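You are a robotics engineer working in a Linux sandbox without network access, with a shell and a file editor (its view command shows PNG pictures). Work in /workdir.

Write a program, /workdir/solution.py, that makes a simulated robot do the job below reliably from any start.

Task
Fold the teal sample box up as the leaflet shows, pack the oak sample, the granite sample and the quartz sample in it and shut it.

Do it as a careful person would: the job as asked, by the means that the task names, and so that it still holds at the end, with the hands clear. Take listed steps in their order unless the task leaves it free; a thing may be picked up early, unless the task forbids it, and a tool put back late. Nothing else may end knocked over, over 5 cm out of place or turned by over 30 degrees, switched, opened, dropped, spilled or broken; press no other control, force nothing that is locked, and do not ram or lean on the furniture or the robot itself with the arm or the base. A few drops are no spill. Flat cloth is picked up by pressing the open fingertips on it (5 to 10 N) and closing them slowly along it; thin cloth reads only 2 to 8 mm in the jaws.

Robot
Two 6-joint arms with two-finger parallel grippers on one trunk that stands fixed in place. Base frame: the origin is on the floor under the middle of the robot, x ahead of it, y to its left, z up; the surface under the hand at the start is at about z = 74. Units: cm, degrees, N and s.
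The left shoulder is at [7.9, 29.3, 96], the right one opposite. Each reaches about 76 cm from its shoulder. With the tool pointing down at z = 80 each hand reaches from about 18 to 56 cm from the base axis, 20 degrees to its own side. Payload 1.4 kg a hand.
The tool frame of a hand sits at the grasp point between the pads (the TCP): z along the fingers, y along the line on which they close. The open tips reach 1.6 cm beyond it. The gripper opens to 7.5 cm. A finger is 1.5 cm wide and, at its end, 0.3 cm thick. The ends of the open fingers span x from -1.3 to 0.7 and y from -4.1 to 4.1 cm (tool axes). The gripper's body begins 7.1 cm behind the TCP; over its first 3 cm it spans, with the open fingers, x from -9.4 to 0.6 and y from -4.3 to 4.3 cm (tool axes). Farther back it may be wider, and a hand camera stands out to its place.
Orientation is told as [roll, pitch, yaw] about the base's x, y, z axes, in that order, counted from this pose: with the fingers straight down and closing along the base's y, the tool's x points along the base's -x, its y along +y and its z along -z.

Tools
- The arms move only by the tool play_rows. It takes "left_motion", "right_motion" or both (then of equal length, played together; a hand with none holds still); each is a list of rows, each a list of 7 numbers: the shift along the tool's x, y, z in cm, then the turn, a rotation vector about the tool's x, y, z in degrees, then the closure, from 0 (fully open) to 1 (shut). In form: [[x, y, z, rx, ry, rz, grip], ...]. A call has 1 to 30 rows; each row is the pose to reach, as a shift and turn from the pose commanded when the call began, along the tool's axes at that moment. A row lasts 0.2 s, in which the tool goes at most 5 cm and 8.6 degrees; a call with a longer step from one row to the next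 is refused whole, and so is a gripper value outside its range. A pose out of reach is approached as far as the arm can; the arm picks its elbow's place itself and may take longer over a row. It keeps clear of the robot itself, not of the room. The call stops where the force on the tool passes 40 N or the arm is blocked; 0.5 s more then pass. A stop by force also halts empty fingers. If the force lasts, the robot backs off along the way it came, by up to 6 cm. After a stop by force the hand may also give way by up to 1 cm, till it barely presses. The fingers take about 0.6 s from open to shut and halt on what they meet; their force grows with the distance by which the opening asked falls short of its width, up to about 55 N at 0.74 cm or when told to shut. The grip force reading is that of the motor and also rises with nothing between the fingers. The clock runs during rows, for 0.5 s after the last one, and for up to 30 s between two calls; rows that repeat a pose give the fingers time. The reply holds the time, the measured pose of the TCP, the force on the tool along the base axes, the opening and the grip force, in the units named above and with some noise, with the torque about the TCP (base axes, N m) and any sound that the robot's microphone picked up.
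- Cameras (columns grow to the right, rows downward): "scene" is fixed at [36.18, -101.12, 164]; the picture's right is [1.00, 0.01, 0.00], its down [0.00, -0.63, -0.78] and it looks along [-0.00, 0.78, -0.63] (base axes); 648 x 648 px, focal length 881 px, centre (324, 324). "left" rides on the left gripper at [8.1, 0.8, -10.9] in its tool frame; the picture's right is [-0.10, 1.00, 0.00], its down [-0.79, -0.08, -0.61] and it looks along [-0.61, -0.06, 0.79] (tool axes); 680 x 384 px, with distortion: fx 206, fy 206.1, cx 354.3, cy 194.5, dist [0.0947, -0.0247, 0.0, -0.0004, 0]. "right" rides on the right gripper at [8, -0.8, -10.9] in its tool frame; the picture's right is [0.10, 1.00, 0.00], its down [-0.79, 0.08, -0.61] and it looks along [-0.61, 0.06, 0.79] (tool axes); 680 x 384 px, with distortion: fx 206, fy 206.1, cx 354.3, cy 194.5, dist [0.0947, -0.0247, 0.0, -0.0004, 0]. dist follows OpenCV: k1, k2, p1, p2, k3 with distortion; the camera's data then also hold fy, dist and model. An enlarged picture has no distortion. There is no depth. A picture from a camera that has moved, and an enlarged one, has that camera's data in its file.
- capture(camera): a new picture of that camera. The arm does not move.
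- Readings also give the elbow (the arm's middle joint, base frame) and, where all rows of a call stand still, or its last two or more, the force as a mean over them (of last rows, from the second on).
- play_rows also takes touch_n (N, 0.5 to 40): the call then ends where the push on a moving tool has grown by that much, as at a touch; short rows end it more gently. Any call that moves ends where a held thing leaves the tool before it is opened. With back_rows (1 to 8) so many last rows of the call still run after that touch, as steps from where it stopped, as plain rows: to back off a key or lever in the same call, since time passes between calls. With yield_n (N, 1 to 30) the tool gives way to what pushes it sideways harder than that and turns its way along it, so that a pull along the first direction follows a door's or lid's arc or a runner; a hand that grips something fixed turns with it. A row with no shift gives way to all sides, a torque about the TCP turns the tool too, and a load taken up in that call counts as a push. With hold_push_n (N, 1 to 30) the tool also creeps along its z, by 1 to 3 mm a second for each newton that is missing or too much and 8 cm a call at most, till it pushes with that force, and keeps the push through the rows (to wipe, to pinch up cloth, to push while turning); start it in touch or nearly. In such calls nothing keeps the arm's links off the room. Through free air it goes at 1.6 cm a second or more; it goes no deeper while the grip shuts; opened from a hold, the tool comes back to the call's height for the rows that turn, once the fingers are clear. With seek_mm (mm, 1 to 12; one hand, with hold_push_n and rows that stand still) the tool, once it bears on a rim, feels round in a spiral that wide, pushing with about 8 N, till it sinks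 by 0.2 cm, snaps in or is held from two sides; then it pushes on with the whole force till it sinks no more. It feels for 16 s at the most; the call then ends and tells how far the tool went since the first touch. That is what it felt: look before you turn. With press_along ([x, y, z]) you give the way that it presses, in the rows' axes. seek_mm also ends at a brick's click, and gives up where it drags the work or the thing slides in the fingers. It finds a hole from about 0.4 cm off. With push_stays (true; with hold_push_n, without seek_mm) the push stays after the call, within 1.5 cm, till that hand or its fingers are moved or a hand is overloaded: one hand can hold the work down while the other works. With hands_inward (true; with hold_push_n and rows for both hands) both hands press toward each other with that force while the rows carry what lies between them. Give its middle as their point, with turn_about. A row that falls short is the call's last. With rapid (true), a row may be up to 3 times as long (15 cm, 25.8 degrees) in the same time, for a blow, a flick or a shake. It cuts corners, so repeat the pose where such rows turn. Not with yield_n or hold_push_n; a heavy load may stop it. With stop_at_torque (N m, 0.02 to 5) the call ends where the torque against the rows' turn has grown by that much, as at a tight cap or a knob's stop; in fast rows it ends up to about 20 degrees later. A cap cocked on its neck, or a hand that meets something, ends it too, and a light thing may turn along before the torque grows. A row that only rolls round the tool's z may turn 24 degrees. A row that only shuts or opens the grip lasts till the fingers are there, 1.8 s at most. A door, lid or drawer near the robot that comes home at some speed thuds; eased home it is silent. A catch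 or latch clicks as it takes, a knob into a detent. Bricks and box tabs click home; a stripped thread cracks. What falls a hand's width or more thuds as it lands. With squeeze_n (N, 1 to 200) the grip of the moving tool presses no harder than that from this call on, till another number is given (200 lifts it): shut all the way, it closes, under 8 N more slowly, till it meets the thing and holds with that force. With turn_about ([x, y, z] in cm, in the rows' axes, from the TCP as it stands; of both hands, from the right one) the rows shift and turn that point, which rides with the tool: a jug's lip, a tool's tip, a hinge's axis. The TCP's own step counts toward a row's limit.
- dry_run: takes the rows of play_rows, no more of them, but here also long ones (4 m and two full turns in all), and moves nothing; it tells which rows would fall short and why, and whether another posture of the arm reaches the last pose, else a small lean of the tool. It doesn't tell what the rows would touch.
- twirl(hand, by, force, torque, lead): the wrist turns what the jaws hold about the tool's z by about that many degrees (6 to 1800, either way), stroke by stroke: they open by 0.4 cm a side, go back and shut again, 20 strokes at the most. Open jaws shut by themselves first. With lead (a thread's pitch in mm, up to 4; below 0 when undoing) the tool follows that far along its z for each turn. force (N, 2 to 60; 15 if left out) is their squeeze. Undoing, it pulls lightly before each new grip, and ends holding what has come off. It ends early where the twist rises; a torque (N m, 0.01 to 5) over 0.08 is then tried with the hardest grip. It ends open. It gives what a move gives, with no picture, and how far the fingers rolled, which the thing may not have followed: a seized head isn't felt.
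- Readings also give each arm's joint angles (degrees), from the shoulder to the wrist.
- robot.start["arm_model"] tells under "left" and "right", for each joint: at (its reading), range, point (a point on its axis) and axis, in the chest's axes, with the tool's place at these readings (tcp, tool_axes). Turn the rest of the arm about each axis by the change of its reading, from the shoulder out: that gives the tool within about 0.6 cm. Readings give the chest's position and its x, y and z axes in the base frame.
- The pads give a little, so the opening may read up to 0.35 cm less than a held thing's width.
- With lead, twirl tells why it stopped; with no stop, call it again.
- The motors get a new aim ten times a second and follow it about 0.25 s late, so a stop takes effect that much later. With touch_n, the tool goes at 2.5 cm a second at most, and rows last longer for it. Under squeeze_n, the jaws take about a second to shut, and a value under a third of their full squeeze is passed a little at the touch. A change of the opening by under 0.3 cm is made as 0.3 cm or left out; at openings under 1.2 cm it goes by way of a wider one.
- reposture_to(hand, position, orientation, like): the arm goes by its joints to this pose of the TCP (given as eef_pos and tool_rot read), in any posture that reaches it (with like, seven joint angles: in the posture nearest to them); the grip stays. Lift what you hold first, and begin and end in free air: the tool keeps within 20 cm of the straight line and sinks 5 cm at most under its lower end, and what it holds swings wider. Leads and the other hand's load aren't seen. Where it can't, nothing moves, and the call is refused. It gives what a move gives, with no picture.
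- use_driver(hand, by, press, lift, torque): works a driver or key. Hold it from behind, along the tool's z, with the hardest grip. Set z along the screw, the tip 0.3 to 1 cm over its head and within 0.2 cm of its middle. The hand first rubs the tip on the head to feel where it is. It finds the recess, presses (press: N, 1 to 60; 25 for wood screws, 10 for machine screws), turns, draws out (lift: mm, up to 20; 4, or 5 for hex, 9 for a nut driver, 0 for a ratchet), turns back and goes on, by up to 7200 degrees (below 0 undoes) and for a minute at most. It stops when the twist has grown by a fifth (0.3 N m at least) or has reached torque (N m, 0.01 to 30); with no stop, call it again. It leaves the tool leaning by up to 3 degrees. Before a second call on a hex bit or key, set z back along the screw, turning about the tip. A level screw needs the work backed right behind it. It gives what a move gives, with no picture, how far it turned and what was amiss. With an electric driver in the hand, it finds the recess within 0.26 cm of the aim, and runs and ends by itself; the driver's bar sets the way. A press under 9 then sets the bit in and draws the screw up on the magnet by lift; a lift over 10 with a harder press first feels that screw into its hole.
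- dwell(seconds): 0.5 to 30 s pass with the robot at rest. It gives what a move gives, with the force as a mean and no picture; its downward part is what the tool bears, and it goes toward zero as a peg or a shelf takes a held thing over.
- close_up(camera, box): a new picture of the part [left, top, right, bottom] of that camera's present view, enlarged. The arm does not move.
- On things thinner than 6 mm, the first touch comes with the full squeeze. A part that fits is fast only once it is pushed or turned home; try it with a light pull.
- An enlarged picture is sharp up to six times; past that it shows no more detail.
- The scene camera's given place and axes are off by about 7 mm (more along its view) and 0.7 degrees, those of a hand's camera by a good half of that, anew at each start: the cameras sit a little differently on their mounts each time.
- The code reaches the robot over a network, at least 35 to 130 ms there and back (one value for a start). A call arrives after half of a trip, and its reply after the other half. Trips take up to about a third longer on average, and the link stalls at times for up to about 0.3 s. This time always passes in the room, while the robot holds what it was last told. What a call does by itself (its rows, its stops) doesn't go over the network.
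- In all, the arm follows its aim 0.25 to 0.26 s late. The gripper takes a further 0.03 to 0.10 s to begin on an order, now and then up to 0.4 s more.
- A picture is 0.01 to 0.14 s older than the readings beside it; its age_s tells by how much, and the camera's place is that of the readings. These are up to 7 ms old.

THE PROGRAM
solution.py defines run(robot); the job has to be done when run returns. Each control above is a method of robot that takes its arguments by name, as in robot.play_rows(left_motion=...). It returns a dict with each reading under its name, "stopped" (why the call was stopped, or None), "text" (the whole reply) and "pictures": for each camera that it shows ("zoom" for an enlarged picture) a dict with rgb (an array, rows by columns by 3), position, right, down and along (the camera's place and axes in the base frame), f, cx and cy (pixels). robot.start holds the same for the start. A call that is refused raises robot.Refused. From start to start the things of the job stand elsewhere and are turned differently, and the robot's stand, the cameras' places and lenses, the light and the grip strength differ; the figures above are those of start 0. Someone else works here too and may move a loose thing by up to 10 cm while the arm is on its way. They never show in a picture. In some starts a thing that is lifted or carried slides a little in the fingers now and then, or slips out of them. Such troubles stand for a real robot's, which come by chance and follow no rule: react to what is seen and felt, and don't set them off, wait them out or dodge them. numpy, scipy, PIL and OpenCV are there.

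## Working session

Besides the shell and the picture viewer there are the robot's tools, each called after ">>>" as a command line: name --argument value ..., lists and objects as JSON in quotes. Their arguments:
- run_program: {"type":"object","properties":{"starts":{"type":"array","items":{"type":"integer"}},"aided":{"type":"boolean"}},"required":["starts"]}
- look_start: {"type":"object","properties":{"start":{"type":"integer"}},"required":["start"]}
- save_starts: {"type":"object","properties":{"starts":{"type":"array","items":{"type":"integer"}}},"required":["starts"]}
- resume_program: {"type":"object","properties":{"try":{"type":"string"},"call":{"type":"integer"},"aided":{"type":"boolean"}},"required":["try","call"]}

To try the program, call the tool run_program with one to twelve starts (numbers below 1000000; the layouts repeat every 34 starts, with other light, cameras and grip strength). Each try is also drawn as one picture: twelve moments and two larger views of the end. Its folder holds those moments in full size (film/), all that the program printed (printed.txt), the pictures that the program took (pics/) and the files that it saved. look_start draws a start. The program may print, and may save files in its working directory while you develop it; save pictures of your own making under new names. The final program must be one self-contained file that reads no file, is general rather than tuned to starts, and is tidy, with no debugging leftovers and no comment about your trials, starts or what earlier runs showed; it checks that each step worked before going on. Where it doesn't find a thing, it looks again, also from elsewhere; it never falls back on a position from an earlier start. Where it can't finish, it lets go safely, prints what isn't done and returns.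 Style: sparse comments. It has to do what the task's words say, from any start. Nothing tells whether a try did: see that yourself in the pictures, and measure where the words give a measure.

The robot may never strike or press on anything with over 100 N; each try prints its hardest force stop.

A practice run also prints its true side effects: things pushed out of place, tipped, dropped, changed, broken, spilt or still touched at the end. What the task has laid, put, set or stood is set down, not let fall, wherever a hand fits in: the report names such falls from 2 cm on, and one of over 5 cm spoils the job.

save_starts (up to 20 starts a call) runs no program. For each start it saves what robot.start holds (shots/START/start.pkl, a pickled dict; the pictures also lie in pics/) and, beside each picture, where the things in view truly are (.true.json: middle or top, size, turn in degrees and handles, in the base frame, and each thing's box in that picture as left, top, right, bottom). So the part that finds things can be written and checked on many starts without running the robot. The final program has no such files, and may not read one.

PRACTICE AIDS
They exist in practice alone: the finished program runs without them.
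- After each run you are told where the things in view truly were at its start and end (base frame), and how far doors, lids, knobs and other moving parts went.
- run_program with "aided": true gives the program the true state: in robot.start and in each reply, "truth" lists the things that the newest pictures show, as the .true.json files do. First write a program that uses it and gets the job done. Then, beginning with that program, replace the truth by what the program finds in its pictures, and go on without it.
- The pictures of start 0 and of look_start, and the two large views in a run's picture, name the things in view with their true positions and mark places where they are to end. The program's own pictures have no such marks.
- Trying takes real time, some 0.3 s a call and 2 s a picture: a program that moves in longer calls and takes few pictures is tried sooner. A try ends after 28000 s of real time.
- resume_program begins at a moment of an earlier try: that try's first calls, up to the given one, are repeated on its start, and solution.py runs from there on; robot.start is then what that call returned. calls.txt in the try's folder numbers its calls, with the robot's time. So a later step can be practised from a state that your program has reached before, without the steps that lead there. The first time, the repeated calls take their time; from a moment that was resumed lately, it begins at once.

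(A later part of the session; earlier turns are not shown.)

```bash
cd /workdir; cat arms.py survey.py
```

```text
from room import *

# ---- Moving


def leaning(tilts, yaw_step=20):
    """Tool rotations: every yaw, leaning every way by the given angles."""
    leans = [turn(heading(a), t) for t in tilts for a in range(0, 360 if t else 1, 30)]
    return (np.array(leans)[:, None] @ turn(Z, np.arange(0, 360, yaw_step)) @ DOWN).reshape(-1, 3, 3)


def tilt_of(R):
    return np.degrees(np.arccos(np.clip(-R[..., 2, 2], -1, 1)))


def bulge(R, toward, depth):
    """How far the lowest centimetres of the shut fingers stand out from their tip in a direction."""
    points = OUTLINE @ np.swapaxes(R, -1, -2)
    return np.where(points[..., 2] < depth, dot(points, toward[..., None, :]), 0).max(-1)


class Stroke:
    """The best of many ways to lead a point of the tool along a path; it can be done if margin > 0."""

    def __init__(self, arm, rotations, points, forces=(0, 0, 0), on_tool=TIP, grip=1, cost=0, slabs=(), avoid=None):
        R = rotations if rotations.ndim == 4 else rotations[:, None]
        points = np.asarray(points, float) + np.zeros((len(R), 1, 1))
        q = arm.reach(points, R + np.zeros(points.shape + (3,)), on_tool)
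        margin, cost = arm.slack(q).min(-1) / 4, cost + np.zeros(len(R))
        merit = lambda margin, cost: np.minimum(margin, 2) + 3 * np.minimum(margin - 1, 0) - cost
        order = np.argsort(-merit(margin, cost))
        self.arm, self.score, self.margin = arm, -np.inf, min(margin.max(), -1)
        for part in np.array_split(order, len(order) // 60 + 1):
            part = part[(margin[part] > -.5) & (merit(margin[part], cost[part]) > self.score)]
            if not len(part):
                continue
            command = arm.loaded(q[part], points[part], np.broadcast_to(forces, points.shape)[part])
            true, told = arm.balls(q[part], grip), arm.told(command, grip)
            room = np.minimum(margin[part], np.minimum(arm.slack(command) / 4, trunk_gap(told) + .5).min(-1))
            left = room > -.5
            if left.any():
                room[left] = np.minimum(room[left], room_gap(true[left], slabs).min(-1) + 1)
                left = room > -.5
            if avoid is not None and left.any():
                room[left] = np.minimum(room[left], np.minimum(arm_gap(true[left], avoid[0]), arm_gap(told[left], avoid[1])).min(-1) - .5)
            i = np.argmax(merit(room, cost[part]))
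            if merit(room, cost[part])[i] > self.score and room[i] > -.5:
                self.score, self.margin, self.choice = merit(room, cost[part])[i], room[i], part[i]
                self.q, self.points, self.command, self.swept = q[part[i]], points[part[i]], command[i], (true[i], told[i])
                self.R = arm.forward(self.q)[1]


def best(strokes):
    return max(strokes, key=lambda stroke: stroke.score)


def route(arm, start, goal, slabs, grip, other):
    """The least gap and the joint angles of a way through the air, coming down from above."""
    best = None
    for clear in (7, 12, 20):
        ends = [arm.raised(q, max(TABLE + clear - arm.forward(q)[0][2], 0)) for q in (start, goal)]
        for via in ([], [np.r_[arm.parked[:3], ends[1][3:]]], [arm.parked]):
            way = [ends[0], *via, ends[1]]
            q = np.concatenate([np.linspace(a, b, 14) for a, b in zip(way, way[1:])])
            told = arm.told(np.r_[q, np.linspace(ends[1], goal, 4)], grip)
            gap = min(trunk_gap(told[:-4]).min() + .5, room_gap(arm.balls(q, grip), slabs).min() - .5, arm_gap(told, other).min() - .5)
            if best is None or gap > best[0]:
                best = gap, way + [goal]
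            if gap > 1:
                return best
    return best


class Body:
    """The robot's two arms and its cameras."""

    def __init__(self, robot):
        self.robot, self.reply = robot, robot.start
        self.arms = left, right = Arm('left', robot.start), Arm('right', robot.start)
        left.other, right.other = right, left
        self.scene = View(robot.start['pictures']['scene'])

    def take(self, reply):
        self.reply = reply
        for arm in self.arms:
            arm.read(reply)

    def rows(self, arm, path, grips, speed, spin):
        rows, now = [], np.r_[arm.q, arm.grip if np.ndim(grips) else grips]
        for goal in np.c_[path, np.broadcast_to(grips, len(path))]:
            for count in range(1, 300):
                between = np.linspace(now, goal, count + 1)
                p, R = arm.nominal.forward(between[:, :6] - arm.offset)
                if norm(np.diff(p, axis=0)).max() <= speed and norm(rotvec(np.swapaxes(R[:-1], 1, 2) @ R[1:])).max() <= spin:
                    break
            rows += list(between[1:])
            now = goal
        return rows

    def play(self, paths, grip=None, speed=4., spin=8., rest=2, carrying=False, **options):
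        """Leads the arms through lists of joint angles; False if a stop or a limit cut it short."""
        rows = {arm: self.rows(arm, path, arm.grip if grip is None else grip, speed, spin) for arm, path in paths.items()}
        count = max(map(len, rows.values())) + rest
        rows = {arm: np.array(r + r[-1:] * (count - len(r))) for arm, r in rows.items()}
        for first in range(0, count, 30):
            part, motion = {arm: r[first:first + 30] for arm, r in rows.items()}, {}
            for arm, r in part.items():
                (p0, R0), (p, R) = arm.nominal.forward(arm.order), arm.nominal.forward(r[:, :6] - arm.offset)
                motion[arm.name + '_motion'] = np.c_[(p - p0) @ R0, rotvec(R0.T @ R), r[:, 6].clip(0, 1)].tolist()
            self.take(self.robot.play_rows(**motion, **options))
            stop, text = self.reply['stopped'] or '', self.reply['text']
            for arm, r in part.items():
                arm.order, arm.grip = r[-1, :6] - arm.offset, r[-1, 6]
            if not stop and 'short by' not in text:
                continue
            for arm in self.arms:
                arm.unsure = True
                if arm in part or f'({arm.name} hand)' in stop:
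                    arm.order = arm.reading
            row = re.search(r'in row (\d+)', text)
            if carrying or not row or 'left the tool' not in text:
                return False
            left = {arm: r[min(first + int(row[1]), count - 1):] for arm, r in rows.items()}
            return self.play({arm: r[:, :6] for arm, r in left.items()}, next(iter(left.values()))[:, 6], speed, spin, 0, **options)
        return True

    def jaws(self, arm, grip, rest=3, **options):
        return self.play({arm: [arm.q]}, grip, rest=rest, **options)

    def settle(self, arm, goal, near=.2):
        """Takes up the slack of the joints until the tip stands where it should."""
        for _ in range(4):
            if norm(arm.tip() - arm.tip(q=goal)) > near:
                self.play({arm: [arm.q + np.clip(.8 * (goal - arm.now), -2, 2)]})

    def anchor(self, arm):
        """Sets the commanded pose anew after a stop has left it in doubt."""
        if arm.unsure:
            p, R = arm.nominal.forward(arm.order)
            angles = Rotation.from_matrix(R @ DOWN).as_euler('xyz', degrees=True)
            self.take(self.robot.reposture_to(hand=arm.name, position=p.tolist(), orientation=angles.tolist(), like=arm.joints))
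            arm.unsure = False

    def picture(self, arm, window):
        view = View(self.robot.close_up(camera=arm.name if arm else 'scene', box=[int(v) for v in window])['pictures']['zoom'], arm)
        if not arm:
            view.slip, view.spread = self.scene.slip, self.scene.spread
            view.place()
        return view

    def look(self, arm, points, tiles=1):
        """Enlarged pictures of the points, from a hand's camera or, with no arm, the scene's."""
        given = self.robot.start['pictures'][arm.name if arm else 'scene']
        at, R = self.scene.at, self.scene.R
        if arm:
            p, tool = arm.forward(arm.now)
            at, R = p + tool @ arm.mount[0], tool @ arm.mount[1]
        d = (points - at) @ R
        d = d[d[:, 2] > .3 * norm(d)]
        xy = d[:, :2] / d[:, 2:]
        r2, (k1, k2) = dot(xy, xy)[:, None].clip(0, 3), given.get('dist', (0, 0))[:2]
        size = np.array(given['rgb'].shape[1::-1])
        pixels = np.clip([given['cx'], given['cy']] + given['f'] * xy * (1 + k1 * r2 + k2 * r2 ** 2), 0, size)
        if len(pixels) < 2:
            return []
        parts = np.array_split(pixels[np.argsort(pixels[:, np.ptp(pixels / size, axis=0).argmax()])], tiles)
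        cuts = [np.r_[part, following[:1]] for part, following in zip(parts, parts[1:] + parts[-1:])]
        return [self.picture(arm, np.r_[np.maximum(c.min(0) - size / 24, 0), np.minimum(c.max(0) + size / 24, size)]) for c in cuts]
from arms import *

# ---- Knowing where things are

COARSE, FINE = (4, 4, 3, 2, 1.2, .7, .4, .3, .3), (1.5, 1, .6, .4, .3, .3)
ANYWHERE = grid(np.arange(17, 79, 2), np.arange(-66, 63, 2), np.arange(0, 180, 30))


def sample_gap(pose, points):
    """Least distance over the table from a sample to the points."""
    d = np.abs((points * [1, 1, 0] - pose * [1, 1, 0]) @ turn(Z, pose[2]))[..., :2] - SAMPLE[:2]
    return norm(np.maximum(d, 0)).min(-1)


class Surveyor(Body):
    def __init__(self, robot):
        super().__init__(robot)
        self.box, self.loose, self.packed = Box([40, 0, 0]), {}, {}
        self.stirred, self.doubted = [], False

    def slabs(self, box=None, touched=(), spared=()):
        """What the arms must keep off; for a box in another place, samples in its way count as gone."""
        box = box or self.box
        leaning = turn(Z, self.leaflet[2]) @ turn(Y, LEAFLET_LEAN)
        found = [(np.r_[self.leaflet[:2], TABLE] + leaning[:, 2] * LEAFLET[2], leaning, LEAFLET + [1.4, 1.4, 0], ALL)]
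        for name, pose in self.loose.items():
            if name not in spared and (np.array_equal(box.pose, self.box.pose) or sample_gap(pose, placed(self.outline, box.pose)) > 3):
                found.append((np.r_[pose[:2], TABLE + 1], turn(Z, pose[2]), SAMPLE + [1, 1, 1], ALL))
        return found + box.slabs(touched, spared)

    def leaflet_gap(self, points):
        depth, across, up = np.moveaxis((points - np.r_[self.leaflet[:2], TABLE]) @ turn(Z, self.leaflet[2]), -1, 0)
        return np.maximum(up * np.tan(np.radians(LEAFLET_LEAN)) - depth, np.abs(across) - LEAFLET[1]).min(-1)

    def go(self, arm, q, grip=None, **options):
        grip, other = arm.grip if grip is None else grip, arm.other
        gap, way = route(arm, arm.q, q, self.slabs(), grip, other.told(np.array([other.q, other.now]), other.grip))
        if gap < .3: self.log('route gap %.1f' % gap)  #dev
        if not self.play({arm: way}, grip, **options):
            raise Trouble('the way was blocked')

    def park(self, *arms):
        for arm in arms or self.arms:
            if np.abs(arm.q - arm.parked).max() > 1e-6:
                self.go(arm, arm.parked, 0)
            self.anchor(arm)

    def overview(self, aside=0):
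        """Steep pictures of the whole table."""
        views = []
        for x, z, pitch in ((29, 96.5, 5), (43, 101, -12), (51, 104, -27)):
            self.play({arm: [arm.reach(np.array([x, (32 + aside) * arm.side, z]), turn(Y, pitch) @ DOWN)] for arm in self.arms}, 0, rest=3)
            views += [self.picture(arm, (left, 0, left + 320, 181)) for arm in self.arms for left in (40, 350)]
        self.play({arm: [arm.parked] for arm in self.arms})
        return views

    def tour(self, arm, count=7):
        """Pictures of the flat blank from postures as unlike as can be."""
        middle = self.box.point('floor', 0, 6)
        R = leaning([15, 32], 30)[:, None]
        tips = grid((28, 35, 42), middle[1] + np.arange(-12, 13, 8), (TABLE + 7, TABLE + 14))
        lens = tips + apply(R, arm.mount[0] - TIP)
        ray = apply(R, [-.35, 0, 1])
        aimed = (norm(lens + ray * ((TABLE - lens[..., 2]) / ray[..., 2])[..., None] - middle) < 13) & (ray[..., 2] < -.6)
        q = arm.reach(tips, R + 0 * lens[..., None])[aimed]
        q = q[arm.slack(q) > 10]
        B = arm.balls(q, 0)
        free = (trunk_gap(B) > 3) & (arm_gap(B, arm.other.balls(arm.other.q, 0)) > 4) & (room_gap(B, self.slabs()) > 3)
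        q, chosen, views = q[free], [arm.parked], []
        for _ in range(count):
            chosen.append(q[np.argmax(norm((q[:, None] - chosen) / [40, 40, 40, 30, 25, 90]).min(1))])
        for pose in sorted(chosen[1:], key=lambda pose: pose[5]):
            self.go(arm, pose, 0, rest=3)
            views.append(self.picture(arm, (140, 10, 570, 253)))
        self.park(arm)
        return views

    def study(self):
        """Finds the blank and, from pictures of it, how the arms truly stand; then all the rest."""
        for aside in (0, 8, -8):
            chart = self.overview(aside)
            for arm in self.arms:
                arm.table_colour = table_colour([view for view in chart if view.arm is arm])
            self.leaflet = find_leaflet(chart)[1]
            views = chart + [self.picture(None, (0, 0, *self.scene.rgb.shape[1::-1]))]
            spots = grid(np.arange(22, 62, 3), np.arange(-36, 37, 3), np.arange(-90, 90, 12))
            poses = [find_box(chart, self.box, spots + [0, 0, yaw])[1] for yaw in (0, 180)]
            if self.calibrate(views, max(poses, key=lambda pose: self.calibrate(views, pose))) < .4:
                continue
            tours = {arm: self.tour(arm) for arm in self.arms}
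            share = fit(self.box, sum(tours.values(), views), COARSE, {}, 2, {arm: find_fingertips(tours[arm]) for arm in self.arms})['all']
            self.log('study %.2f' % share, self.box.pose, *[arm.errors for arm in self.arms])  #dev
            if share > .6:
                self.scene.slip, self.scene.spread = views[-1].slip, np.repeat([.2, .1], 3)
                self.scene.place()
                self.leaflet, self.edge, self.places = find_leaflet(chart)[1], find_table_edge(chart), find_places(chart)
                return self.find_samples(SAMPLES, chart)
        raise Trouble('the flat box was not found')

    def calibrate(self, views, pose):
        for arm in self.arms:
            arm.errors = np.zeros(15)
        for view in views:
            view.slip = np.zeros(6)
        self.box = Box(pose)
        return fit(self.box, views, COARSE, {}, 4, dict.fromkeys(self.arms, ()))['all']

    def find_samples(self, names, views=None):
        for aside in (0, 8, -8, 16):
            views = views or self.overview(aside)
            found = {name: find_sample(views, name, ANYWHERE) for name in names}
            self.log('samples', found, 'leaflet', self.leaflet, 'edge', self.edge)  #dev
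            self.loose.update({name: pose for name, (score, pose) in found.items() if score > .9})
            names, views = [name for name in names if found[name][0] <= .9], None
            if not names:
                return
        raise Trouble(f'the {names[0]} sample was not found')

    @property
    def outline(self):
        """Points all over the box, were it at the origin."""
        return spread_over(Box([0, 0, 0], self.box.angle))

    def survey(self):
        """Measures the box anew, the folds just worked on over their whole range."""
        self.park()
        views = []
        for aside in (None, 0, 8):
            if aside is not None:
                views = self.overview(aside)
                nearby = self.box.pose + grid(np.arange(-18, 19, 3), np.arange(-18, 19, 3), np.arange(-60, 61, 10))
                self.box.pose = find_box(views, self.box, nearby)[1]
            around = self.box.corners()
            around = np.r_[around, around * [1, 1, 0] + (TABLE + 5) * Z]
            views += [view for arm in self.arms for view in self.look(arm, around, 2)] + self.look(None, around)
            fit(self.box, views, COARSE, {}, 3)
            for states in self.stirred:
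                scan(self.box, views, states)
            self.shares = fit(self.box, views, FINE, {name: 6 for name in HINGES})
            self.seen(views)  #dev
            if self.shares['all'] > .4:
                self.stirred = []
                return
        raise Trouble('the box was lost from view')

    def confirm(self, arm):
        """A last look before touching the box, in case it was moved."""
        check, around = Box(self.box.pose, self.box.angle), self.box.corners()
        share = fit(check, self.look(arm, around) + self.look(None, around), FINE, {})['all']
        self.log('confirm %.2f' % share, check.pose - self.box.pose)  #dev
        self.doubted = not self.doubted and (share < .3 or norm((check.pose - self.box.pose) / [1, 1, 4]) > .6)
        if self.doubted:
            raise Trouble('the box is not where it was')
```

```bash
cd /workdir; cat moves.py packing.py job.py
```

```text
from survey import *

# ---- Folding. Each move is a generator: it plans for a given box, yields its margin, and acts when resumed.

SPOTS = {'side': (-6, -3, 0, 3, 6), 'wall': (-2, 0, 2), 'wing': (-2, 0, 2), 'flap': (-5, 0, 5)}
SPRING = {'side': .6, 'ear': .18, 'wing': .4, 'flap': .5}
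HOLDING, SWEEPING, STIRRING = leaning([0, 15, 30, 42], 30), leaning([0, 8, 16, 24]), leaning([0, 12, 22], 15)


def kind(name):
    return name.split()[-1]


def hanging_on(name):
    return [other for other in HINGES if name in lineage(other)]


def across_jaws(out, pitches):
    """Upright tool rotations whose jaws close along `out`, either way round."""
    return np.concatenate([turn(out, pitches) @ turn(Z, bearing(out) + yaw) @ DOWN for yaw in (-90, 90)])


def crease_moment(name, angle, start):
    """N cm: the card is springy at first and then gives."""
    return SPRING[kind(name)] * np.maximum(np.minimum(angle - start, 16 + .365 * (angle - 16)), 0)


def arc(out, up, angle):
    """The directions along a panel and off its outer face."""
    return np.outer(cosd(angle), out) + np.outer(sind(angle), up), np.outer(sind(angle), out) - np.outer(cosd(angle), up)


def any_angle(name, low=-48, high=126):
    return [{name: angle} for angle in range(low, high, 4)]


class Folder(Surveyor):
    def with_holder(self, box, strokes, spots, pull, force, slabs):
        """The best stroke and a place where the other hand can hold the card down meanwhile, with their margin."""
        found = -np.inf, -1, None, None
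        for stroke in sorted((s for s in strokes if s.margin > -.5), key=lambda s: -s.score):
            arm, middle = stroke.arm, stroke.points[len(stroke.points) // 2]
            costs = np.abs((spots - middle) @ np.cross(pull, Z)) / 15
            for cost, spot in sorted(zip(costs, spots), key=lambda c: c[0]):
                if stroke.score + 2 - cost < found[0] + .3 or spot[0] < self.edge + 2 or (spot - middle)[1] * arm.side > 5:
                    continue
                holder = Stroke(arm.other, HOLDING, [spot], -Z * force, cost=(tilt_of(HOLDING) / 30) ** 2 + cost, slabs=slabs, avoid=stroke.swept)
                if stroke.score + holder.score > found[0] and route(arm, arm.parked, stroke.q[0], self.slabs(box), 1, np.r_[holder.swept])[0] > 0:
                    found = stroke.score + holder.score, min(stroke.margin, holder.margin), stroke, holder
        return found[1:]

    def hold(self, holder):
        arm = holder.arm
        self.go(arm, arm.raised(holder.q[0], 1.5), 1, squeeze_n=200)
        self.confirm(arm)
        self.must({arm: holder.command}, speed=1)
        self.tell(arm, 'hold')  #dev

    def must(self, paths, *grip, **options):
        if not self.play(paths, *grip, **options):
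            raise Trouble('a move was cut short')

    def release(self, arm, height=3, grip=None):
        """Takes the load off a hand, opens it if asked, and lifts it."""
        self.play({arm: [arm.now]}, rest=0)
        if grip is not None:
            self.jaws(arm, grip)
        self.play({arm: [arm.raised(arm.q, height)]}, speed=2, rest=0)

    def crease(self, box, name, top=50, squeeze=22, push=27):
        """Starts a fold: one finger holds the card down behind the crease while the other lifts the cut edge."""
        middle, axis, out, _ = box.crease(name)
        length, fold = PANELS[name][3], np.linspace(0, top, 6)
        span = lambda lever: np.c_[lever + length * cosd(fold), length * sind(fold)]
        lever, pitches = 6.95 - length, np.arange(-25, 26, 5.)
        R = turn(axis, bearing(span(lever))) @ across_jaws(out, pitches)[:, None]
        inner = np.sign(R[:, :1, :, 1] @ -out)[..., None] * Y * 3.3 + TIP
        spots = [middle + axis * s - out * lever + Z * CARD / 2 for s in SPOTS[kind(name)]]
        spots = [p for p in spots if min(p[0], p[0] + 7.7 * out[0]) > self.edge + 1]
        if not spots:
            yield -1
        stroke = best(Stroke(arm, R, [spot] * 6, -Z * push, inner, .1, np.tile(np.abs(pitches), 2) / 25 + norm(spot - middle) / 12, self.slabs(box))
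                      for arm in self.arms for spot in spots)
        yield stroke.margin
        self.stirred = [any_angle(name, 0, 60)]
        arm, spot, R = stroke.arm, stroke.points[0], turn(axis, -2.3) @ stroke.R[0]
        finger = lambda width: np.array([-np.clip(R[2, 0] * 8, -.6, .6), np.sign(R[:, 1] @ -out) * (width / 2 + .1), TIP[2]])
        above = arm.reach(spot + Z * 1.2, R, finger(7.5))
        self.go(arm, above, 0, squeeze_n=squeeze)
        self.settle(arm, above, .12)
        self.confirm(arm)
        self.must({arm: [arm.loaded(arm.reach(spot, R, finger(7.5)), spot + out * 1.6, -Z * push)]}, speed=.8)
        self.tell(arm, 'press', arm.tip(finger(7.5)) - spot, arm.tip(finger(7.5) * [1, -1, 1]) - spot - out * 7.7, 'cop', np.array(arm.torque) @ axis / max(arm.force[2], 1) * 100)  #dev
        self.jaws(arm, 1, 8, squeeze_n=squeeze)
        self.tell(arm, 'clamp')  #dev
        if arm.width < length + .6:
            raise Trouble('the finger slid over the edge')
        spot, R, span = arm.tip(finger(arm.width)), arm.forward(arm.now)[1], span(arm.width - length)
        q = arm.reach(spot, turn(axis, bearing(span)) @ R, np.array([finger(width) for width in norm(span)]))
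        self.play({arm: arm.loaded(q, spot, -Z * push)[1:]}, rest=1)
        self.tell(arm, 'rolled')  #dev
        self.release(arm, 4, 0)

    def sweep(self, box, name, top, dwell=0):
        """Bends a started fold far over with one finger, so that it springs back to about upright."""
        middle, axis, out, up = box.crease(name)
        length, start = PANELS[name][3], box.angle[name]
        radius = length - .9
        angle = np.array([start, *[a for a in range(30, 165, 15) if start + 5 < a < top - 5], top])
        along, face = arc(out, up, angle)
        tips = np.where((angle < 90)[:, None], along * length - up * .9 + out * .5, along * radius + face * .45)
        tips[:, 2] = np.maximum(tips[:, 2] * (angle != start if start < 55 else 1), -.1)
        slope = np.interp(angle, [0, 60, 90, 120, 150, 180], [10, 10, -10, -50, -78, -90])
        moment = crease_moment(name, angle, start) * np.interp(angle, [120, 150, 160], [1, 1.8, 2.8] if kind(name) == 'side' else [1, 1.2, 1.5])
        forces = (moment / np.where(angle < 90, length, radius) / sind(angle + slope))[:, None] * arc(-out, up, slope)[0]
        tips, forces, angle = np.r_[tips[:1] + out * 1.3, tips], np.r_[[0 * Z], forces], np.r_[start, angle]
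        lean = -np.degrees(np.arcsin(SWEEPING[:, :, 2] @ out))
        usable = (SWEEPING[:, :, 0] @ out < .25) & (lean > -3)
        R, cost, slabs = SWEEPING[usable], np.abs(lean[usable] - 14) / 20, self.slabs(box.folded({name: angle}), hanging_on(name))
        strokes = [Stroke(arm, R, middle + axis * s + tips, forces, cost=cost + tilt_of(R) / 50 + abs(s) / 10, slabs=slabs)
                   for arm in self.arms for s in SPOTS[kind(name)]]
        parent = PANELS[name][0]
        spots = box.point(parent, *grid((-6, -2, 2, 6), (-4, 0, 4) if parent == 'floor' else (10.5, 15, 19, 23)).T, CARD / 2)
        spots = spots[(spots - middle) @ out < -length - 3]
        margin, stroke, holder = self.with_holder(box, strokes, spots, out, 15, self.slabs(box) + box.folded({name: top}).slabs())
        yield margin
        self.stirred = [any_angle(name, 0)] + [any_angle(ear) for ear in hanging_on(name)[1:]]
        arm = stroke.arm
        self.hold(holder)
        above = arm.raised(stroke.q[0], 1.5)
        self.go(arm, above, 1, squeeze_n=200)
        self.settle(arm, above, .3)
        self.must({arm: [arm.raised(stroke.q[0], -.4)]}, speed=1)
        self.tell(arm, 'down', stroke.points[0])  #dev
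        self.must({arm: stroke.command[1:]}, speed=1.5, rest=5)
        self.tell(arm, 'swept', stroke.points[-1], -forces[-1])  #dev
        if dwell:
            self.take(self.robot.dwell(seconds=dwell))
        back = [arm.raised(q, .5) for q in stroke.q[angle >= 100][::-1]]
        self.play({arm: back + [arm.raised(back[-1], 4)]}, speed=2, rest=0)
        self.release(holder.arm)

    def tuck_ear(self, box, name, top, dwell=0):
        """Pushes an ear round its upright crease and well past the corner."""
        middle, axis, out, up = box.crease(name)
        start, radius = box.angle[name], 4.
        angle = np.r_[start, np.linspace(start, top, 8)]
        along, face = arc(out, up, angle)
        tips = middle + along * radius + face * np.r_[1.35, [.15] * 8][:, None]
        tips[:, 2] = TABLE + 2.2
        forces = -face * (crease_moment(name, angle, start) * np.interp(angle, [130, 160], [1, 2]) / radius)[:, None]
        R = np.concatenate([STIRRING[:, None] @ turn(Z, -np.sign(axis[2]) * share * (angle - start)) for share in (0, .25, .5)])
        proud = bulge(R, -face, 2.6)
        R, proud = R[proud.max(-1) < 2.1], proud[proud.max(-1) < 2.1]
        strokes = [Stroke(arm, R, tips + face * proud[..., None], forces, cost=tilt_of(R[:, 0]) / 30 + proud.mean(-1),
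                          slabs=self.slabs(box, spared=[name])) for arm in self.arms]
        spots = box.point('floor', *grid((-4, 0, 4), (3, 7, 11) if 'front' in name else (-3, 1)).T, CARD / 2)
        margin, stroke, holder = self.with_holder(box, strokes, spots, out, 16, self.slabs(box))
        yield margin
        self.stirred = [any_angle(name)]
        arm = stroke.arm
        self.hold(holder)
        self.go(arm, stroke.q[0], 1, squeeze_n=200)
        self.settle(arm, stroke.q[0], .4)
        self.must({arm: stroke.command[1:]}, speed=1.5)
        self.tell(arm, 'swept', stroke.points[-1], -forces[-1])  #dev
        if dwell:
            self.take(self.robot.dwell(seconds=dwell))
        back = stroke.q[angle > 65][::-1]
        self.play({arm: [*back, arm.raised(back[-1], 5)]}, speed=2, rest=0)
        self.release(holder.arm)

    def slide(self, box, name, goal):
        """Takes a raised panel between the fingers and slides the box to a new pose."""
        angle = max(box.angle[name], 50)
        half = max(PANELS[name][3] * sind(angle - box.angle[name]) + .5, 1.9)
        radius, grip = max(2.2, ((half + .3) * cosd(angle) + .2) / sind(angle)), 1 - half / 3.75
        pitches, poses = np.arange(-30, 31, 10.), np.linspace(box.pose, goal, 5)[[0, 0, 1, 2, 3, 4, 4]]
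        middle, axis, out, up = Box([0, 0, 0], box.angle).crease(name)
        R = turn(Z, poses[:, 2]) @ (turn(axis, angle - 90) @ across_jaws(out, pitches))[:, None]
        tips = middle + np.outer(radius + np.r_[3.3, [0] * 5, 3.3], arc(out, up, angle)[0]) + np.outer([0, 0, .7, .7, .7, .2, 0], Z)
        slabs = self.slabs(box, spared=PANELS)
        near = [(placed(centre[None], poses)[:, 0], turn(Z, poses[:, 2]) @ axes, size, which)
                for centre, axes, size, which in Box([0, 0, 0], box.angle).slabs(spared=[name])]
        stroke = best(Stroke(arm, R, placed((tips + axis * s)[:, None], poses)[:, 0], grip=grip, slabs=slabs + near,
                             cost=np.tile(np.abs(pitches), 2) / 30 + abs(s) / 15) for arm in self.arms for s in SPOTS[kind(name)])
        yield stroke.margin
        self.stirred = [any_angle(name, 0)] * (angle == 50)
        arm, q = stroke.arm, stroke.q
        self.go(arm, q[0], grip, squeeze_n=20)
        self.settle(arm, q[0])
        self.confirm(arm)
        self.must({arm: [q[1]]}, speed=1.5)
        self.jaws(arm, 1, 6)
        self.tell(arm, 'grip', stroke.points[1])  #dev
        self.box.pose = np.array(goal, float)
        self.must({arm: q[2:6]}, speed=2, spin=4)
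        self.settle(arm, q[5], .4)
        self.jaws(arm, grip)
        self.play({arm: [q[6]]}, speed=2, rest=0)

    def roll(self, box):
        """Raises the front wall by its far edge, rolls the inner wall over the ears, and pinches the two together."""
        middle, axis, out, up = box.crease('front wall')
        # The pushing finger's place and force (outward, upward), the opening and the lean
        way = np.array([[12, -.1, 0, 0, 0, 35], [9.2, 0, -1, 0, 0, 35], [8.7, 2.6, -1, 1.2, 0, 35], [7.1, 5.3, -2, .8, 0, 35],
                        [4.9, 7.3, -2.5, -.3, 0, 35], [4.9, 7.3, -2.5, -.3, 6, 35], [2.1, 8.4, -2.8, -1.5, 6, 35],
                        [-1.2, 8, -2.7, -2.8, 6, 35], [-3.3, 6.8, -2.4, -3.8, 6, 35], [-4.1, 5.1, -2, -5, 6, 35],
                        [-4, 4, -1.5, -6, 5.4, 35], [-3.2, 3, -1, -8, 3.8, 20], [-2.5, 2.4, -.5, -10, 2.6, 5],
                        [-2.2, 2.2, 0, -10, 2.3, 0], [-.9, 2, 0, -6, 0, 0]])
        pitches, grips = np.arange(-30, 31, 10.), 1 - way[:, 4] / 7.5
        R = turn(axis, -way[:, 5]) @ across_jaws(out, pitches)[:, None]
        pusher = np.sign(R[..., 1] @ -out)[..., None] * Y * np.maximum(way[:, 4], way[:, 5] < 1)[:, None] / 2 + TIP
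        slabs = self.slabs(box, spared=hanging_on('front wall') + ['left front ear', 'right front ear'])
        strokes = [Stroke(arm, R, middle + way[:, :2] @ [out, up], way[:, 2:4] @ [out, up], pusher, .3, np.tile(np.abs(pitches), 2) / 20, slabs)
                   for arm in self.arms]
        margin, stroke, holder = self.with_holder(box, strokes, box.point('floor', *grid((-4, 0, 4), (6, 11)).T, CARD / 2), out, 16, self.slabs(box))
        yield margin
        self.stirred = [[dict(zip(hanging_on('front wall'), angles)) for angles in grid(range(0, 100, 15), (0, 30, 60), range(0, 130, 20))]]
        arm = stroke.arm
        self.hold(holder)
        above = arm.raised(stroke.q[0], 1.5)
        self.go(arm, above, 1, squeeze_n=200)
        self.settle(arm, above, .3)
        self.must({arm: [arm.raised(stroke.q[0], -.4)]}, speed=1)
        for a, b in ((1, 5), (5, 6), (6, 10), (10, 12), (12, 14), (14, 15)):
            self.must({arm: stroke.command[a:b]}, grips[a:b], speed=1, spin=3, rest=2 + 5 * (b == 15))
            self.tell(arm, 'roll %d' % b, arm.tip(pusher[stroke.choice, b - 1]) - stroke.points[b - 1]); self.peek()  #dev
        self.release(holder.arm)
        self.release(arm, 7, .1)
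from moves import *

# ---- Packing and shutting


class Packer(Folder):
    def carry(self, box, name, goals, costs=0):
        """Takes a sample by its width and sets it down at the best of the given places (x, y, yaw, height)."""
        pitches, start = np.arange(-40, 41, 10.), self.loose[name]
        goals = np.repeat(goals, 4 * len(pitches), 0)
        choices = np.tile(grid((0, 180), (0, 180), pitches), (len(goals) // 4 // len(pitches), 1))
        R = turn(Z, choices[:, :2] + np.c_[np.full(len(goals), start[2]), goals[:, 2]]) @ DOWN @ turn(Y, choices[:, 2:])
        points = np.stack([np.tile([*start[:2], TABLE + .6], (len(goals), 1)), np.c_[goals[:, :2], goals[:, 3] + .6]], 1)
        cost = np.abs(choices[:, 2]) / 20 + np.repeat(costs + np.zeros(len(goals) // 4 // len(pitches)), 4 * len(pitches))
        stroke = best(Stroke(arm, R, points, grip=.2, cost=cost, slabs=self.slabs(box, spared=[name])) for arm in self.arms)
        yield stroke.margin
        self.loose[name] = goals[stroke.choice, :3]
from packing import *

# ---- The job

SIDES = 'left side', 'right side'


class Job(Packer):
    def carry_out(self, move):
        try:
            next(move, None)
        except Trouble as trouble:
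            self.log('trouble:', trouble)  #dev
            self.let_go()
        self.survey()

    def let_go(self):
        for arm in self.arms:
            if np.abs(arm.q - arm.parked).max() > 1e-6:
                self.release(arm, 5, 0 if arm.width > .15 else None)

    def fits(self, poses, outline):
        """Whether the box lies safely on the table, clear of the robot and the leaflet."""
        points = placed(outline, poses)
        return (points[..., 0].mean(-1) > self.edge + 4) & (points[..., 0].min(-1) > 10) & (self.leaflet_gap(points) > .8)

    def stations(self, handy):
        """Poses for the box, those like the handy one first. That one is meant for a box with its lid to the left."""
        x, y, yaw = handy
        if cosd(self.box.pose[2]) < 0:
            y, yaw = -y, 180 - yaw
        offsets = grid(np.arange(-12, 14, 1.5), np.arange(-24, 25, 3), np.arange(-60, 61, 7.5))
        poses = [x, y, self.box.pose[2] + wrap(yaw - self.box.pose[2])] + offsets[np.argsort(norm(offsets / [1, 2, 6]))]
        return poses[self.fits(poses, self.outline)]

    def work(self, what, pending, handy, tries=12):
        """Makes moves until none is pending; slides the box elsewhere when none can be made where it stands."""
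        enough = .3
        for _ in range(tries):
            moves = pending(self.box)
            if not moves:
                return
            plans = [move(self.box) for move in moves]
            margins = [next(plan) for plan in plans]
            self.log(what, [(move.func.__name__, *move.keywords.values()) for move in moves], np.array(margins))  #dev
            if max(margins) > enough:
                self.carry_out(plans[np.argmax(margins)])
                enough = .3
            else:
                self.bring_box(self.station(moves, handy))
                enough = -.3
        if pending(self.box):
            raise Trouble(what)

    def station(self, moves, handy):
        found = []
        for pose in self.stations(handy)[:500]:
            margins = np.array([next(move(Box(pose, self.box.angle))) for move in moves])
            if found or margins.max() > 0:
                found.append((min(margins.max(), 1.2) + .3 * (margins > .7).sum() - .02 * len(found), pose))
            if len(found) > (5 if max(found, default=[0], key=lambda f: f[0])[0] > 1.3 else 60):
                break
        if not found:
            raise Trouble('no place was found to work on the box')
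        self.log('station', *max(found, key=lambda f: f[0]), len(found))  #dev
        return max(found, key=lambda f: f[0])[1]

    def way_to(self, goal):
        """The next pose on the way to the goal, and a panel to slide the box by."""
        box, outline = self.box, self.outline
        names = [name for name in SIDES + ('inner wall', 'flap') if name in SIDES or box.angle['front wall'] < 10]
        for raised in (True, False):
            for share, back in ((1, 0), (.6, 0), (.5, 3), (.3, 0), (.5, 6), (0, 4)):
                pose = box.pose + share * (goal - box.pose) - [back, 0, 0]
                if self.leaflet_gap(placed(outline, np.linspace(box.pose, pose, 6)[1:])).min() < 0:
                    continue
                options = []
                for name in names:
                    if (box.angle[name] > 13) == raised:
                        margin = next(self.slide(box if raised else box.folded({name: 20}), name, pose))
                        options.append((min(margin, 1 if raised else next(self.crease(box, name)), 1) + box.angle[name] / 900, name))
                if options and max(options)[0] > .1:
                    return pose, max(options)[1]
        raise Trouble('the box cannot be moved')

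    def bring_box(self, goal):
        for _ in range(8):
            pose, name = self.way_to(goal)
            path = placed(self.outline, np.r_[np.linspace(self.box.pose, pose, 6), [goal]])
            in_way = [sample for sample, at in self.loose.items() if sample_gap(at, path[1:-1]).min() < 1 or sample_gap(at, path[-1]) < 3]
            self.log('bring', pose, name, in_way)  #dev
            if in_way:
                self.put_aside(in_way[0], path.reshape(-1, 3))
                continue
            move = self.slide(self.box, name, pose) if self.box.angle[name] > 13 else self.crease(self.box, name)
            next(move)
            self.carry_out(move)
            if norm((self.box.pose - goal) / [1, 1.5, 4]) < 1.5:
                return
        raise Trouble('the box cannot be moved')

    def put_aside(self, name, taken):
        places, around = self.places, placed(rectangle(7, 4.5, 0), self.places)
        others = np.concatenate([taken] + [placed(rectangle(5, 2.3, 0), at) for other, at in self.loose.items() if other != name])
        gaps = np.array([sample_gap(place, others) for place in places])
        free = (gaps > 5) & (self.leaflet_gap(around) > 3) & (around[..., 0].min(-1) > self.edge)
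        cost = (norm(places[:, :2] - self.loose[name][:2]) / 40 - np.minimum(gaps, 16) / 6 - np.minimum(np.abs(places[:, 1]), 48) / 15)[free]
        chosen = np.argsort(cost)[:150]
        move = self.carry(self.box, name, np.c_[places[free][chosen], np.full(len(chosen), TABLE)], cost[chosen])
        if not len(chosen) or next(move) < 0:
            raise Trouble(f'the {name} sample is in the way')
        self.carry_out(move)
        self.log('aside', name, self.loose[name])  #dev

    def bends(self, names, least, top, dwell=0):
        def pending(box):
            return [partial(self.tuck_ear, name=name, top=top, dwell=dwell) if kind(name) == 'ear' else
                    partial(self.sweep, name=name, top=top, dwell=dwell) if box.angle[name] > 13 else partial(self.crease, name=name)
                    for name in names if box.angle[name] < least]
        return pending

    def fold(self):
        self.work('raising the sides', self.bends(SIDES, 88, 160, 4), (39, 0, 22))
        self.work('turning the front ears in', self.bends(('left front ear', 'right front ear'), 84, 155), (38, 0, 15))
        self.mark('ears')  #dev
        self.work('rolling the front wall', lambda box: [partial(self.roll) if box.angle['inner wall'] > 13 else partial(self.crease, name='inner wall')] * int(box.angle['front wall'] < 80), (39, 2, 10))
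        self.work('turning the back ears in', self.bends(('left back ear', 'right back ear'), 84, 155), (37, 2, -22))
        self.work('raising the wings', self.bends(('left wing', 'right wing'), 86, 160), (35, -8, -18))
        self.work('raising the flap', self.bends(('flap',), 62, 125), (35, -8, -18))
```

```bash
cd /workdir; cat dev.py rig.py mock.py solution.py tools/mockall.sh scratch/t10.py
```

```text
"""dev: Job with logging, truth comparison and checkpoints"""
from rig import *
from job import *
import traceback
SHORT=lambda n:''.join(w[0] for w in n.split())
class Dev(Job):
    def __init__(s,robot,resume=None):
        s.f=open('log.txt','w')
        if resume:
            n,start,state,truth=pickle.load(open(resume,'rb'));tap=Tap(robot);tap.start=start;tap.n=n;tap.truth={**truth,**tap.truth}
            s.__dict__.update(state);s.robot=tap;s.reply=robot.start
        else:super().__init__(Tap(robot))
        s.robot.out=s.log;s.story=[]
    def log(s,*a):
        t=' '.join(('%.1f'%x if isinstance(x,(float,np.floating)) else str(x)) for x in a);t=t.replace('np.float64','').replace('array','')
        print(s.robot.n,t,file=s.f,flush=True)
        if t.startswith('trouble'):s.story.append('['+t[9:]+']')
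    def tell(s,arm,tag,*more):
        s.log('   ',tag,arm.name[0],'tip',arm.tip(),'rpy',to_rpy(arm.forward(arm.now)[1]).round(0),'F',arm.force,'w %.2f'%arm.width,*more)
    def truly(s,keys=None):
        if 'teal sample box' not in s.robot.truth:return ''
        t=s.robot.true_box();return 'TRUE %s '%t.pose+' '.join('%s %.0f'%(SHORT(k),t.angle[k]) for k in keys or HINGES if abs(t.angle[k])>2)
    def seen(s,views):
        s.log('  seen %.2f'%s.shares['all'],s.box.pose,' '.join('%s %.0f(%.1f)'%(SHORT(k),v,s.shares[k]) for k,v in s.box.angle.items() if abs(v)>3),s.truly());s.views=views
    def peek(s,name='front wall',half=13):
        H=s.box.crease(name)[0];s.look(None,H+grid((-half,half),(-half,half),(0,5)));s.log('      ',s.truly())
    def carry_out(s,move):
        L=move.gi_frame.f_locals;op=move.__name__;name=L.get('name') or '';n=s.robot.n;s.log('>',op,name)
        super().carry_out(move)
        s.story.append('(%.0f,%.0f,%.0f)'%tuple(s.box.pose) if op=='slide' else '%s-%s%s'%(op[:2],SHORT(name),'=%.0f'%s.box.angle[name] if name in HINGES else ''))
    def mark(s,tag):
        start={**s.robot.start}
        pickle.dump((s.robot.n,start,{k:v for k,v in s.__dict__.items() if k not in('robot','f','reply','views','story')},s.robot.truth),open(tag+'.pkl','wb'));s.log('CHECKPOINT',tag);s.story.append('<%s@%d>'%(tag,s.robot.n))
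    def guard(s,f):
        try:f()
        except Trouble as t:s.story.append('FAILED: %s'%t)
        except Exception:traceback.print_exc()
        print(' '.join(s.story))
"""dev harness: counts calls, keeps truth, checkpoints"""
import pickle,json,time,numpy as np
from arms import *
from kin import to_rpy
np.set_printoptions(precision=1,suppress=True,linewidth=220)
LONG={'left wing':'left lid wing','right wing':'right lid wing','flap':'lid flap'}
class Tap:
    out=print
    def __init__(s,robot,start=None):
        s.mock=type(robot).__name__=='Mock';s.r=robot;s.start=dict(robot.start);s.n=0;s.truth={};s.Refused=getattr(robot,'Refused',Exception);s.upd(robot.start)
        if start is not None:s.resumed=robot.start;s.start=pickle.load(open(f'/workdir/shots/{start}/start.pkl','rb'))
    def upd(s,r):
        for t in r.get('truth',[]) or []: s.truth[t['name'].replace('teal sample box ','')]=t
    def __getattr__(s,f):
        def call(**kw):
            s.n+=1;r=getattr(s.r,f)(**kw);s.upd(r)
            if f not in('close_up','capture'):
                x=[l[:170] for l in r['text'].split('\n') if l.strip() and not l.startswith(('clock','left_','right_','chest','left joints','right joints','truth','stops so','hardest press'))]
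                if x: s.out('  !!',x,r['stopped'],r['left_wrist_force'],r['right_wrist_force'])
            return r
        return call
    def true_box(s):
        t=s.truth['teal sample box'];return Box([*t['centre'][:2],t['yaw']],{k:s.truth.get(LONG.get(k,k),{}).get('now',0) for k in HINGES})
def overlay(box,v):
    im=v.rgb.copy();im[v.hidden>0]=im[v.hidden>0]//2+np.uint8([60,0,60]);P,N,g,o,w,due=edges(box,v,.3)
    for p,ok,d in zip(v.pixels(P)[0],w*(abs(o)<.15),due):
        if d>.05:cv2.circle(im,(int(round(p[0]*4)),int(round(p[1]*4))),4,(255,255,0) if ok>.3*d else (255,0,0),-1,cv2.LINE_AA,2)
    return im
def sheet(ims,path,cols=3,w=540):
    ims=[cv2.resize(i,None,fx=min(w/i.shape[1],w*.57/i.shape[0]),fy=min(w/i.shape[1],w*.57/i.shape[0]),interpolation=cv2.INTER_AREA) for i in ims];h=int(w*.57)+1
    S=np.zeros((h*-(-len(ims)//cols),w*cols,3),np.uint8)
    for k,i in enumerate(ims):S[k//cols*h:,k%cols*w:][:i.shape[0],:i.shape[1]]=i
    cv2.imwrite(path,S[...,::-1])
def pic(run,n,arms):
    """View of call n's zoom in a run folder"""
    j=json.load(open(f'{run}/pics/{n:03d}_zoom.json'));j['rgb']=cv2.imread(f'{run}/pics/{n:03d}_zoom.png')[...,::-1].copy()
    p=np.array(j['position']);arm=None
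    if p[2]<130 or j['rgb'].shape[0]!=j['rgb'].shape[1]:
        line=[l for l in open(f'{run}/calls.txt') if l.split()[0].rstrip(':.')==str(n)][0];arm=([a for a in arms if a.name in line] or [None])[0]
    return View(j,arm)
def zooms(run):
    import glob;return sorted(int(f.split('/')[-1][:-10]) for f in glob.glob(f'{run}/pics/*_zoom.png'))
"""dev: kinematic mock of the whole job.  python mock.py layouts..."""
from rig import *
from job import *
import sys
class Mock:
    def __init__(s,n):
        s.start=pickle.load(open(f'/workdir/shots/{n}/start.pkl','rb'));s.r=dict(s.start);s.r['text']='';s.r['stopped']=None;s.calls=0;s.arm={h:Arm(h,s.start) for h in('left','right')};s.bad=[]
    def play_rows(s,**kw):
        s.calls+=1
        for h,a in s.arm.items():
            m=kw.get(h+'_motion')
            if m:
                p=np.array(s.r[h+'_eef_pos']);R=Rotation.from_euler('xyz',s.r[h+'_tool_rot'],degrees=True).as_matrix()@DOWN;m=np.array(m)
                P,Q=p+m[:,:3]@R.T,R@turn(m[:,3:6]);q=a.inverse(P,Q);g=trunk_gap(a.balls(q,m[-1,6])).min()
                if a.slack(q).min()<-5 or g<-.3:s.bad.append('%s slack %.0f trunk %.1f'%(h,a.slack(q).min(),g))
                s.r[h+'_eef_pos']=list(P[-1]);s.r[h+'_tool_rot']=list(to_rpy(Q[-1]));s.r[h+'_gripper_width']=7.5*(1-m[-1,6]) or 6.9
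        return dict(s.r)
    def __getattr__(s,n):return lambda **k:dict(s.r)
class MockJob(Job):
    verbose=0
    def log(s,*a):
        if s.verbose:print('  %4.0f'%(time.time()-s.t),*a)
        if a[0].startswith(('route','trouble')):s.story.append(a[0]+' '+' '.join(map(str,a[1:])))
    def tell(s,*a):pass
    def peek(s):pass
    def mark(s,*a):pass
    def confirm(s,arm):pass
    def survey(s):s.park();s.stirred=[]
    def carry_out(s,move):
        L=move.gi_frame.f_locals;op=move.__name__;name=L.get('name');top=L.get('top');L={k:L[k] for k in L};b=s.box
        super().carry_out(move)
        if op=='crease':b.angle[name]=21
        if op in('sweep','tuck_ear'):
            b.angle[name]=.635*(top-16)+2
            if kind(name)=='side':b.angle.update({e:-35 for e in hanging_on(name)[1:]})
        if op=='roll':b.angle.update({'front wall':90,'wall top':75,'inner wall':105})
        if op=='latch':b.angle.update({'wall top':90,'inner wall':90})
        if op=='lift_lid':b.angle.update({'back wall':8,'lid':5})
        if op=='shut':b.angle.update({'back wall':90,'lid':90})
        s.story.append({'slide':'(%.0f,%.0f,%.0f)'%tuple(b.pose),'carry':'carry-%s'%name}.get(op,op[:2]+'-'+''.join(w[0] for w in (name or'').split())))
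        s.story+=['!'+x for x in s.robot.bad];s.robot.bad.clear()
def play(n,verbose=0):
    W=pickle.load(open('/workdir/scratch/worlds.pkl','rb'))[n];j=MockJob(Mock(n));j.t=time.time();j.verbose=verbose;j.story=[]
    j.box=Box(W['box']);j.leaflet=W['leaflet'];j.edge=W['edge'];j.loose=dict(W['samples'])
    p=grid(np.arange(24,62,3),np.arange(-57,64,3),(0,90));j.places=p[p[:,1]<max(46,W['samples']['oak'][1]+2)]
    j.play({a:[a.parked] for a in j.arms})
    try:j.fold();end='ok'
    except Trouble as t:end='FAILED '+str(t)
    print(n,end,'%.0fs'%(time.time()-j.t),' '.join(j.story),flush=True)
if __name__=='__main__':
    for n in sys.argv[1:]:
        if n!='v':play(int(n),'v' in sys.argv)
import sys;sys.path.insert(0,'/workdir')
from dev import *
def run(robot):
    j=Dev(robot)
    def f():
        j.study();j.mark('study');j.loose={}
        j.work('raising the sides', j.bends(SIDES, 88, 160, 4), (39, 0, 22));j.mark('sides')
        j.work('turning the front ears in', j.bends(('left front ear', 'right front ear'), 84, 155), (38, 0, 15));j.mark('ears')
    j.guard(f)
export OMP_NUM_THREADS=1 OPENBLAS_NUM_THREADS=1
cd /workdir; seq 0 33 | xargs -P2 -n1 timeout 200 python mock.py > scratch/mock.txt 2>&1; sort -n scratch/mock.txt
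import sys;sys.path.insert(0,'/workdir')
from rig import *
from survey import *
def load(path):
    st,pics,truth=pickle.load(open(path,'rb'))
    S=Surveyor(type('R',(),{'start':st})());A={a.name:a for a in S.arms}
    return S,[View(p,A.get(c)) for c,p in pics],truth
if __name__=='__main__':
    S,V,truth=load(sys.argv[1])
    P=np.stack(np.meshgrid(np.arange(95,5,-.25),np.arange(70,-80,-.25),indexing='ij'),-1);P=np.concatenate([P,np.full(P.shape[:2]+(1,),74.)],-1)
    acc=0;W=1e-9;T=0
    for v in V[:13]:
        px,d=v.pixels(P);w=sample(np.ones(v.light.shape,np.float32),px)*((v.at[2]-74)/norm(P-v.at))**4*(1 if v.arm else .2)
        acc=acc+sample(v.smooth,px)*w[...,None];W=W+w;T=T+sample(v.teal,px)*w
    cv2.imwrite('scratch/m.png',np.hstack([(acc/W[...,None])[...,::-1],np.repeat((T/W)[...,None]*200+50,3,2)]))
    print([ (round(float(np.percentile(v.teal,90)),2),round(float(v.hidden.mean()),2)) for v in V[:13]])
```

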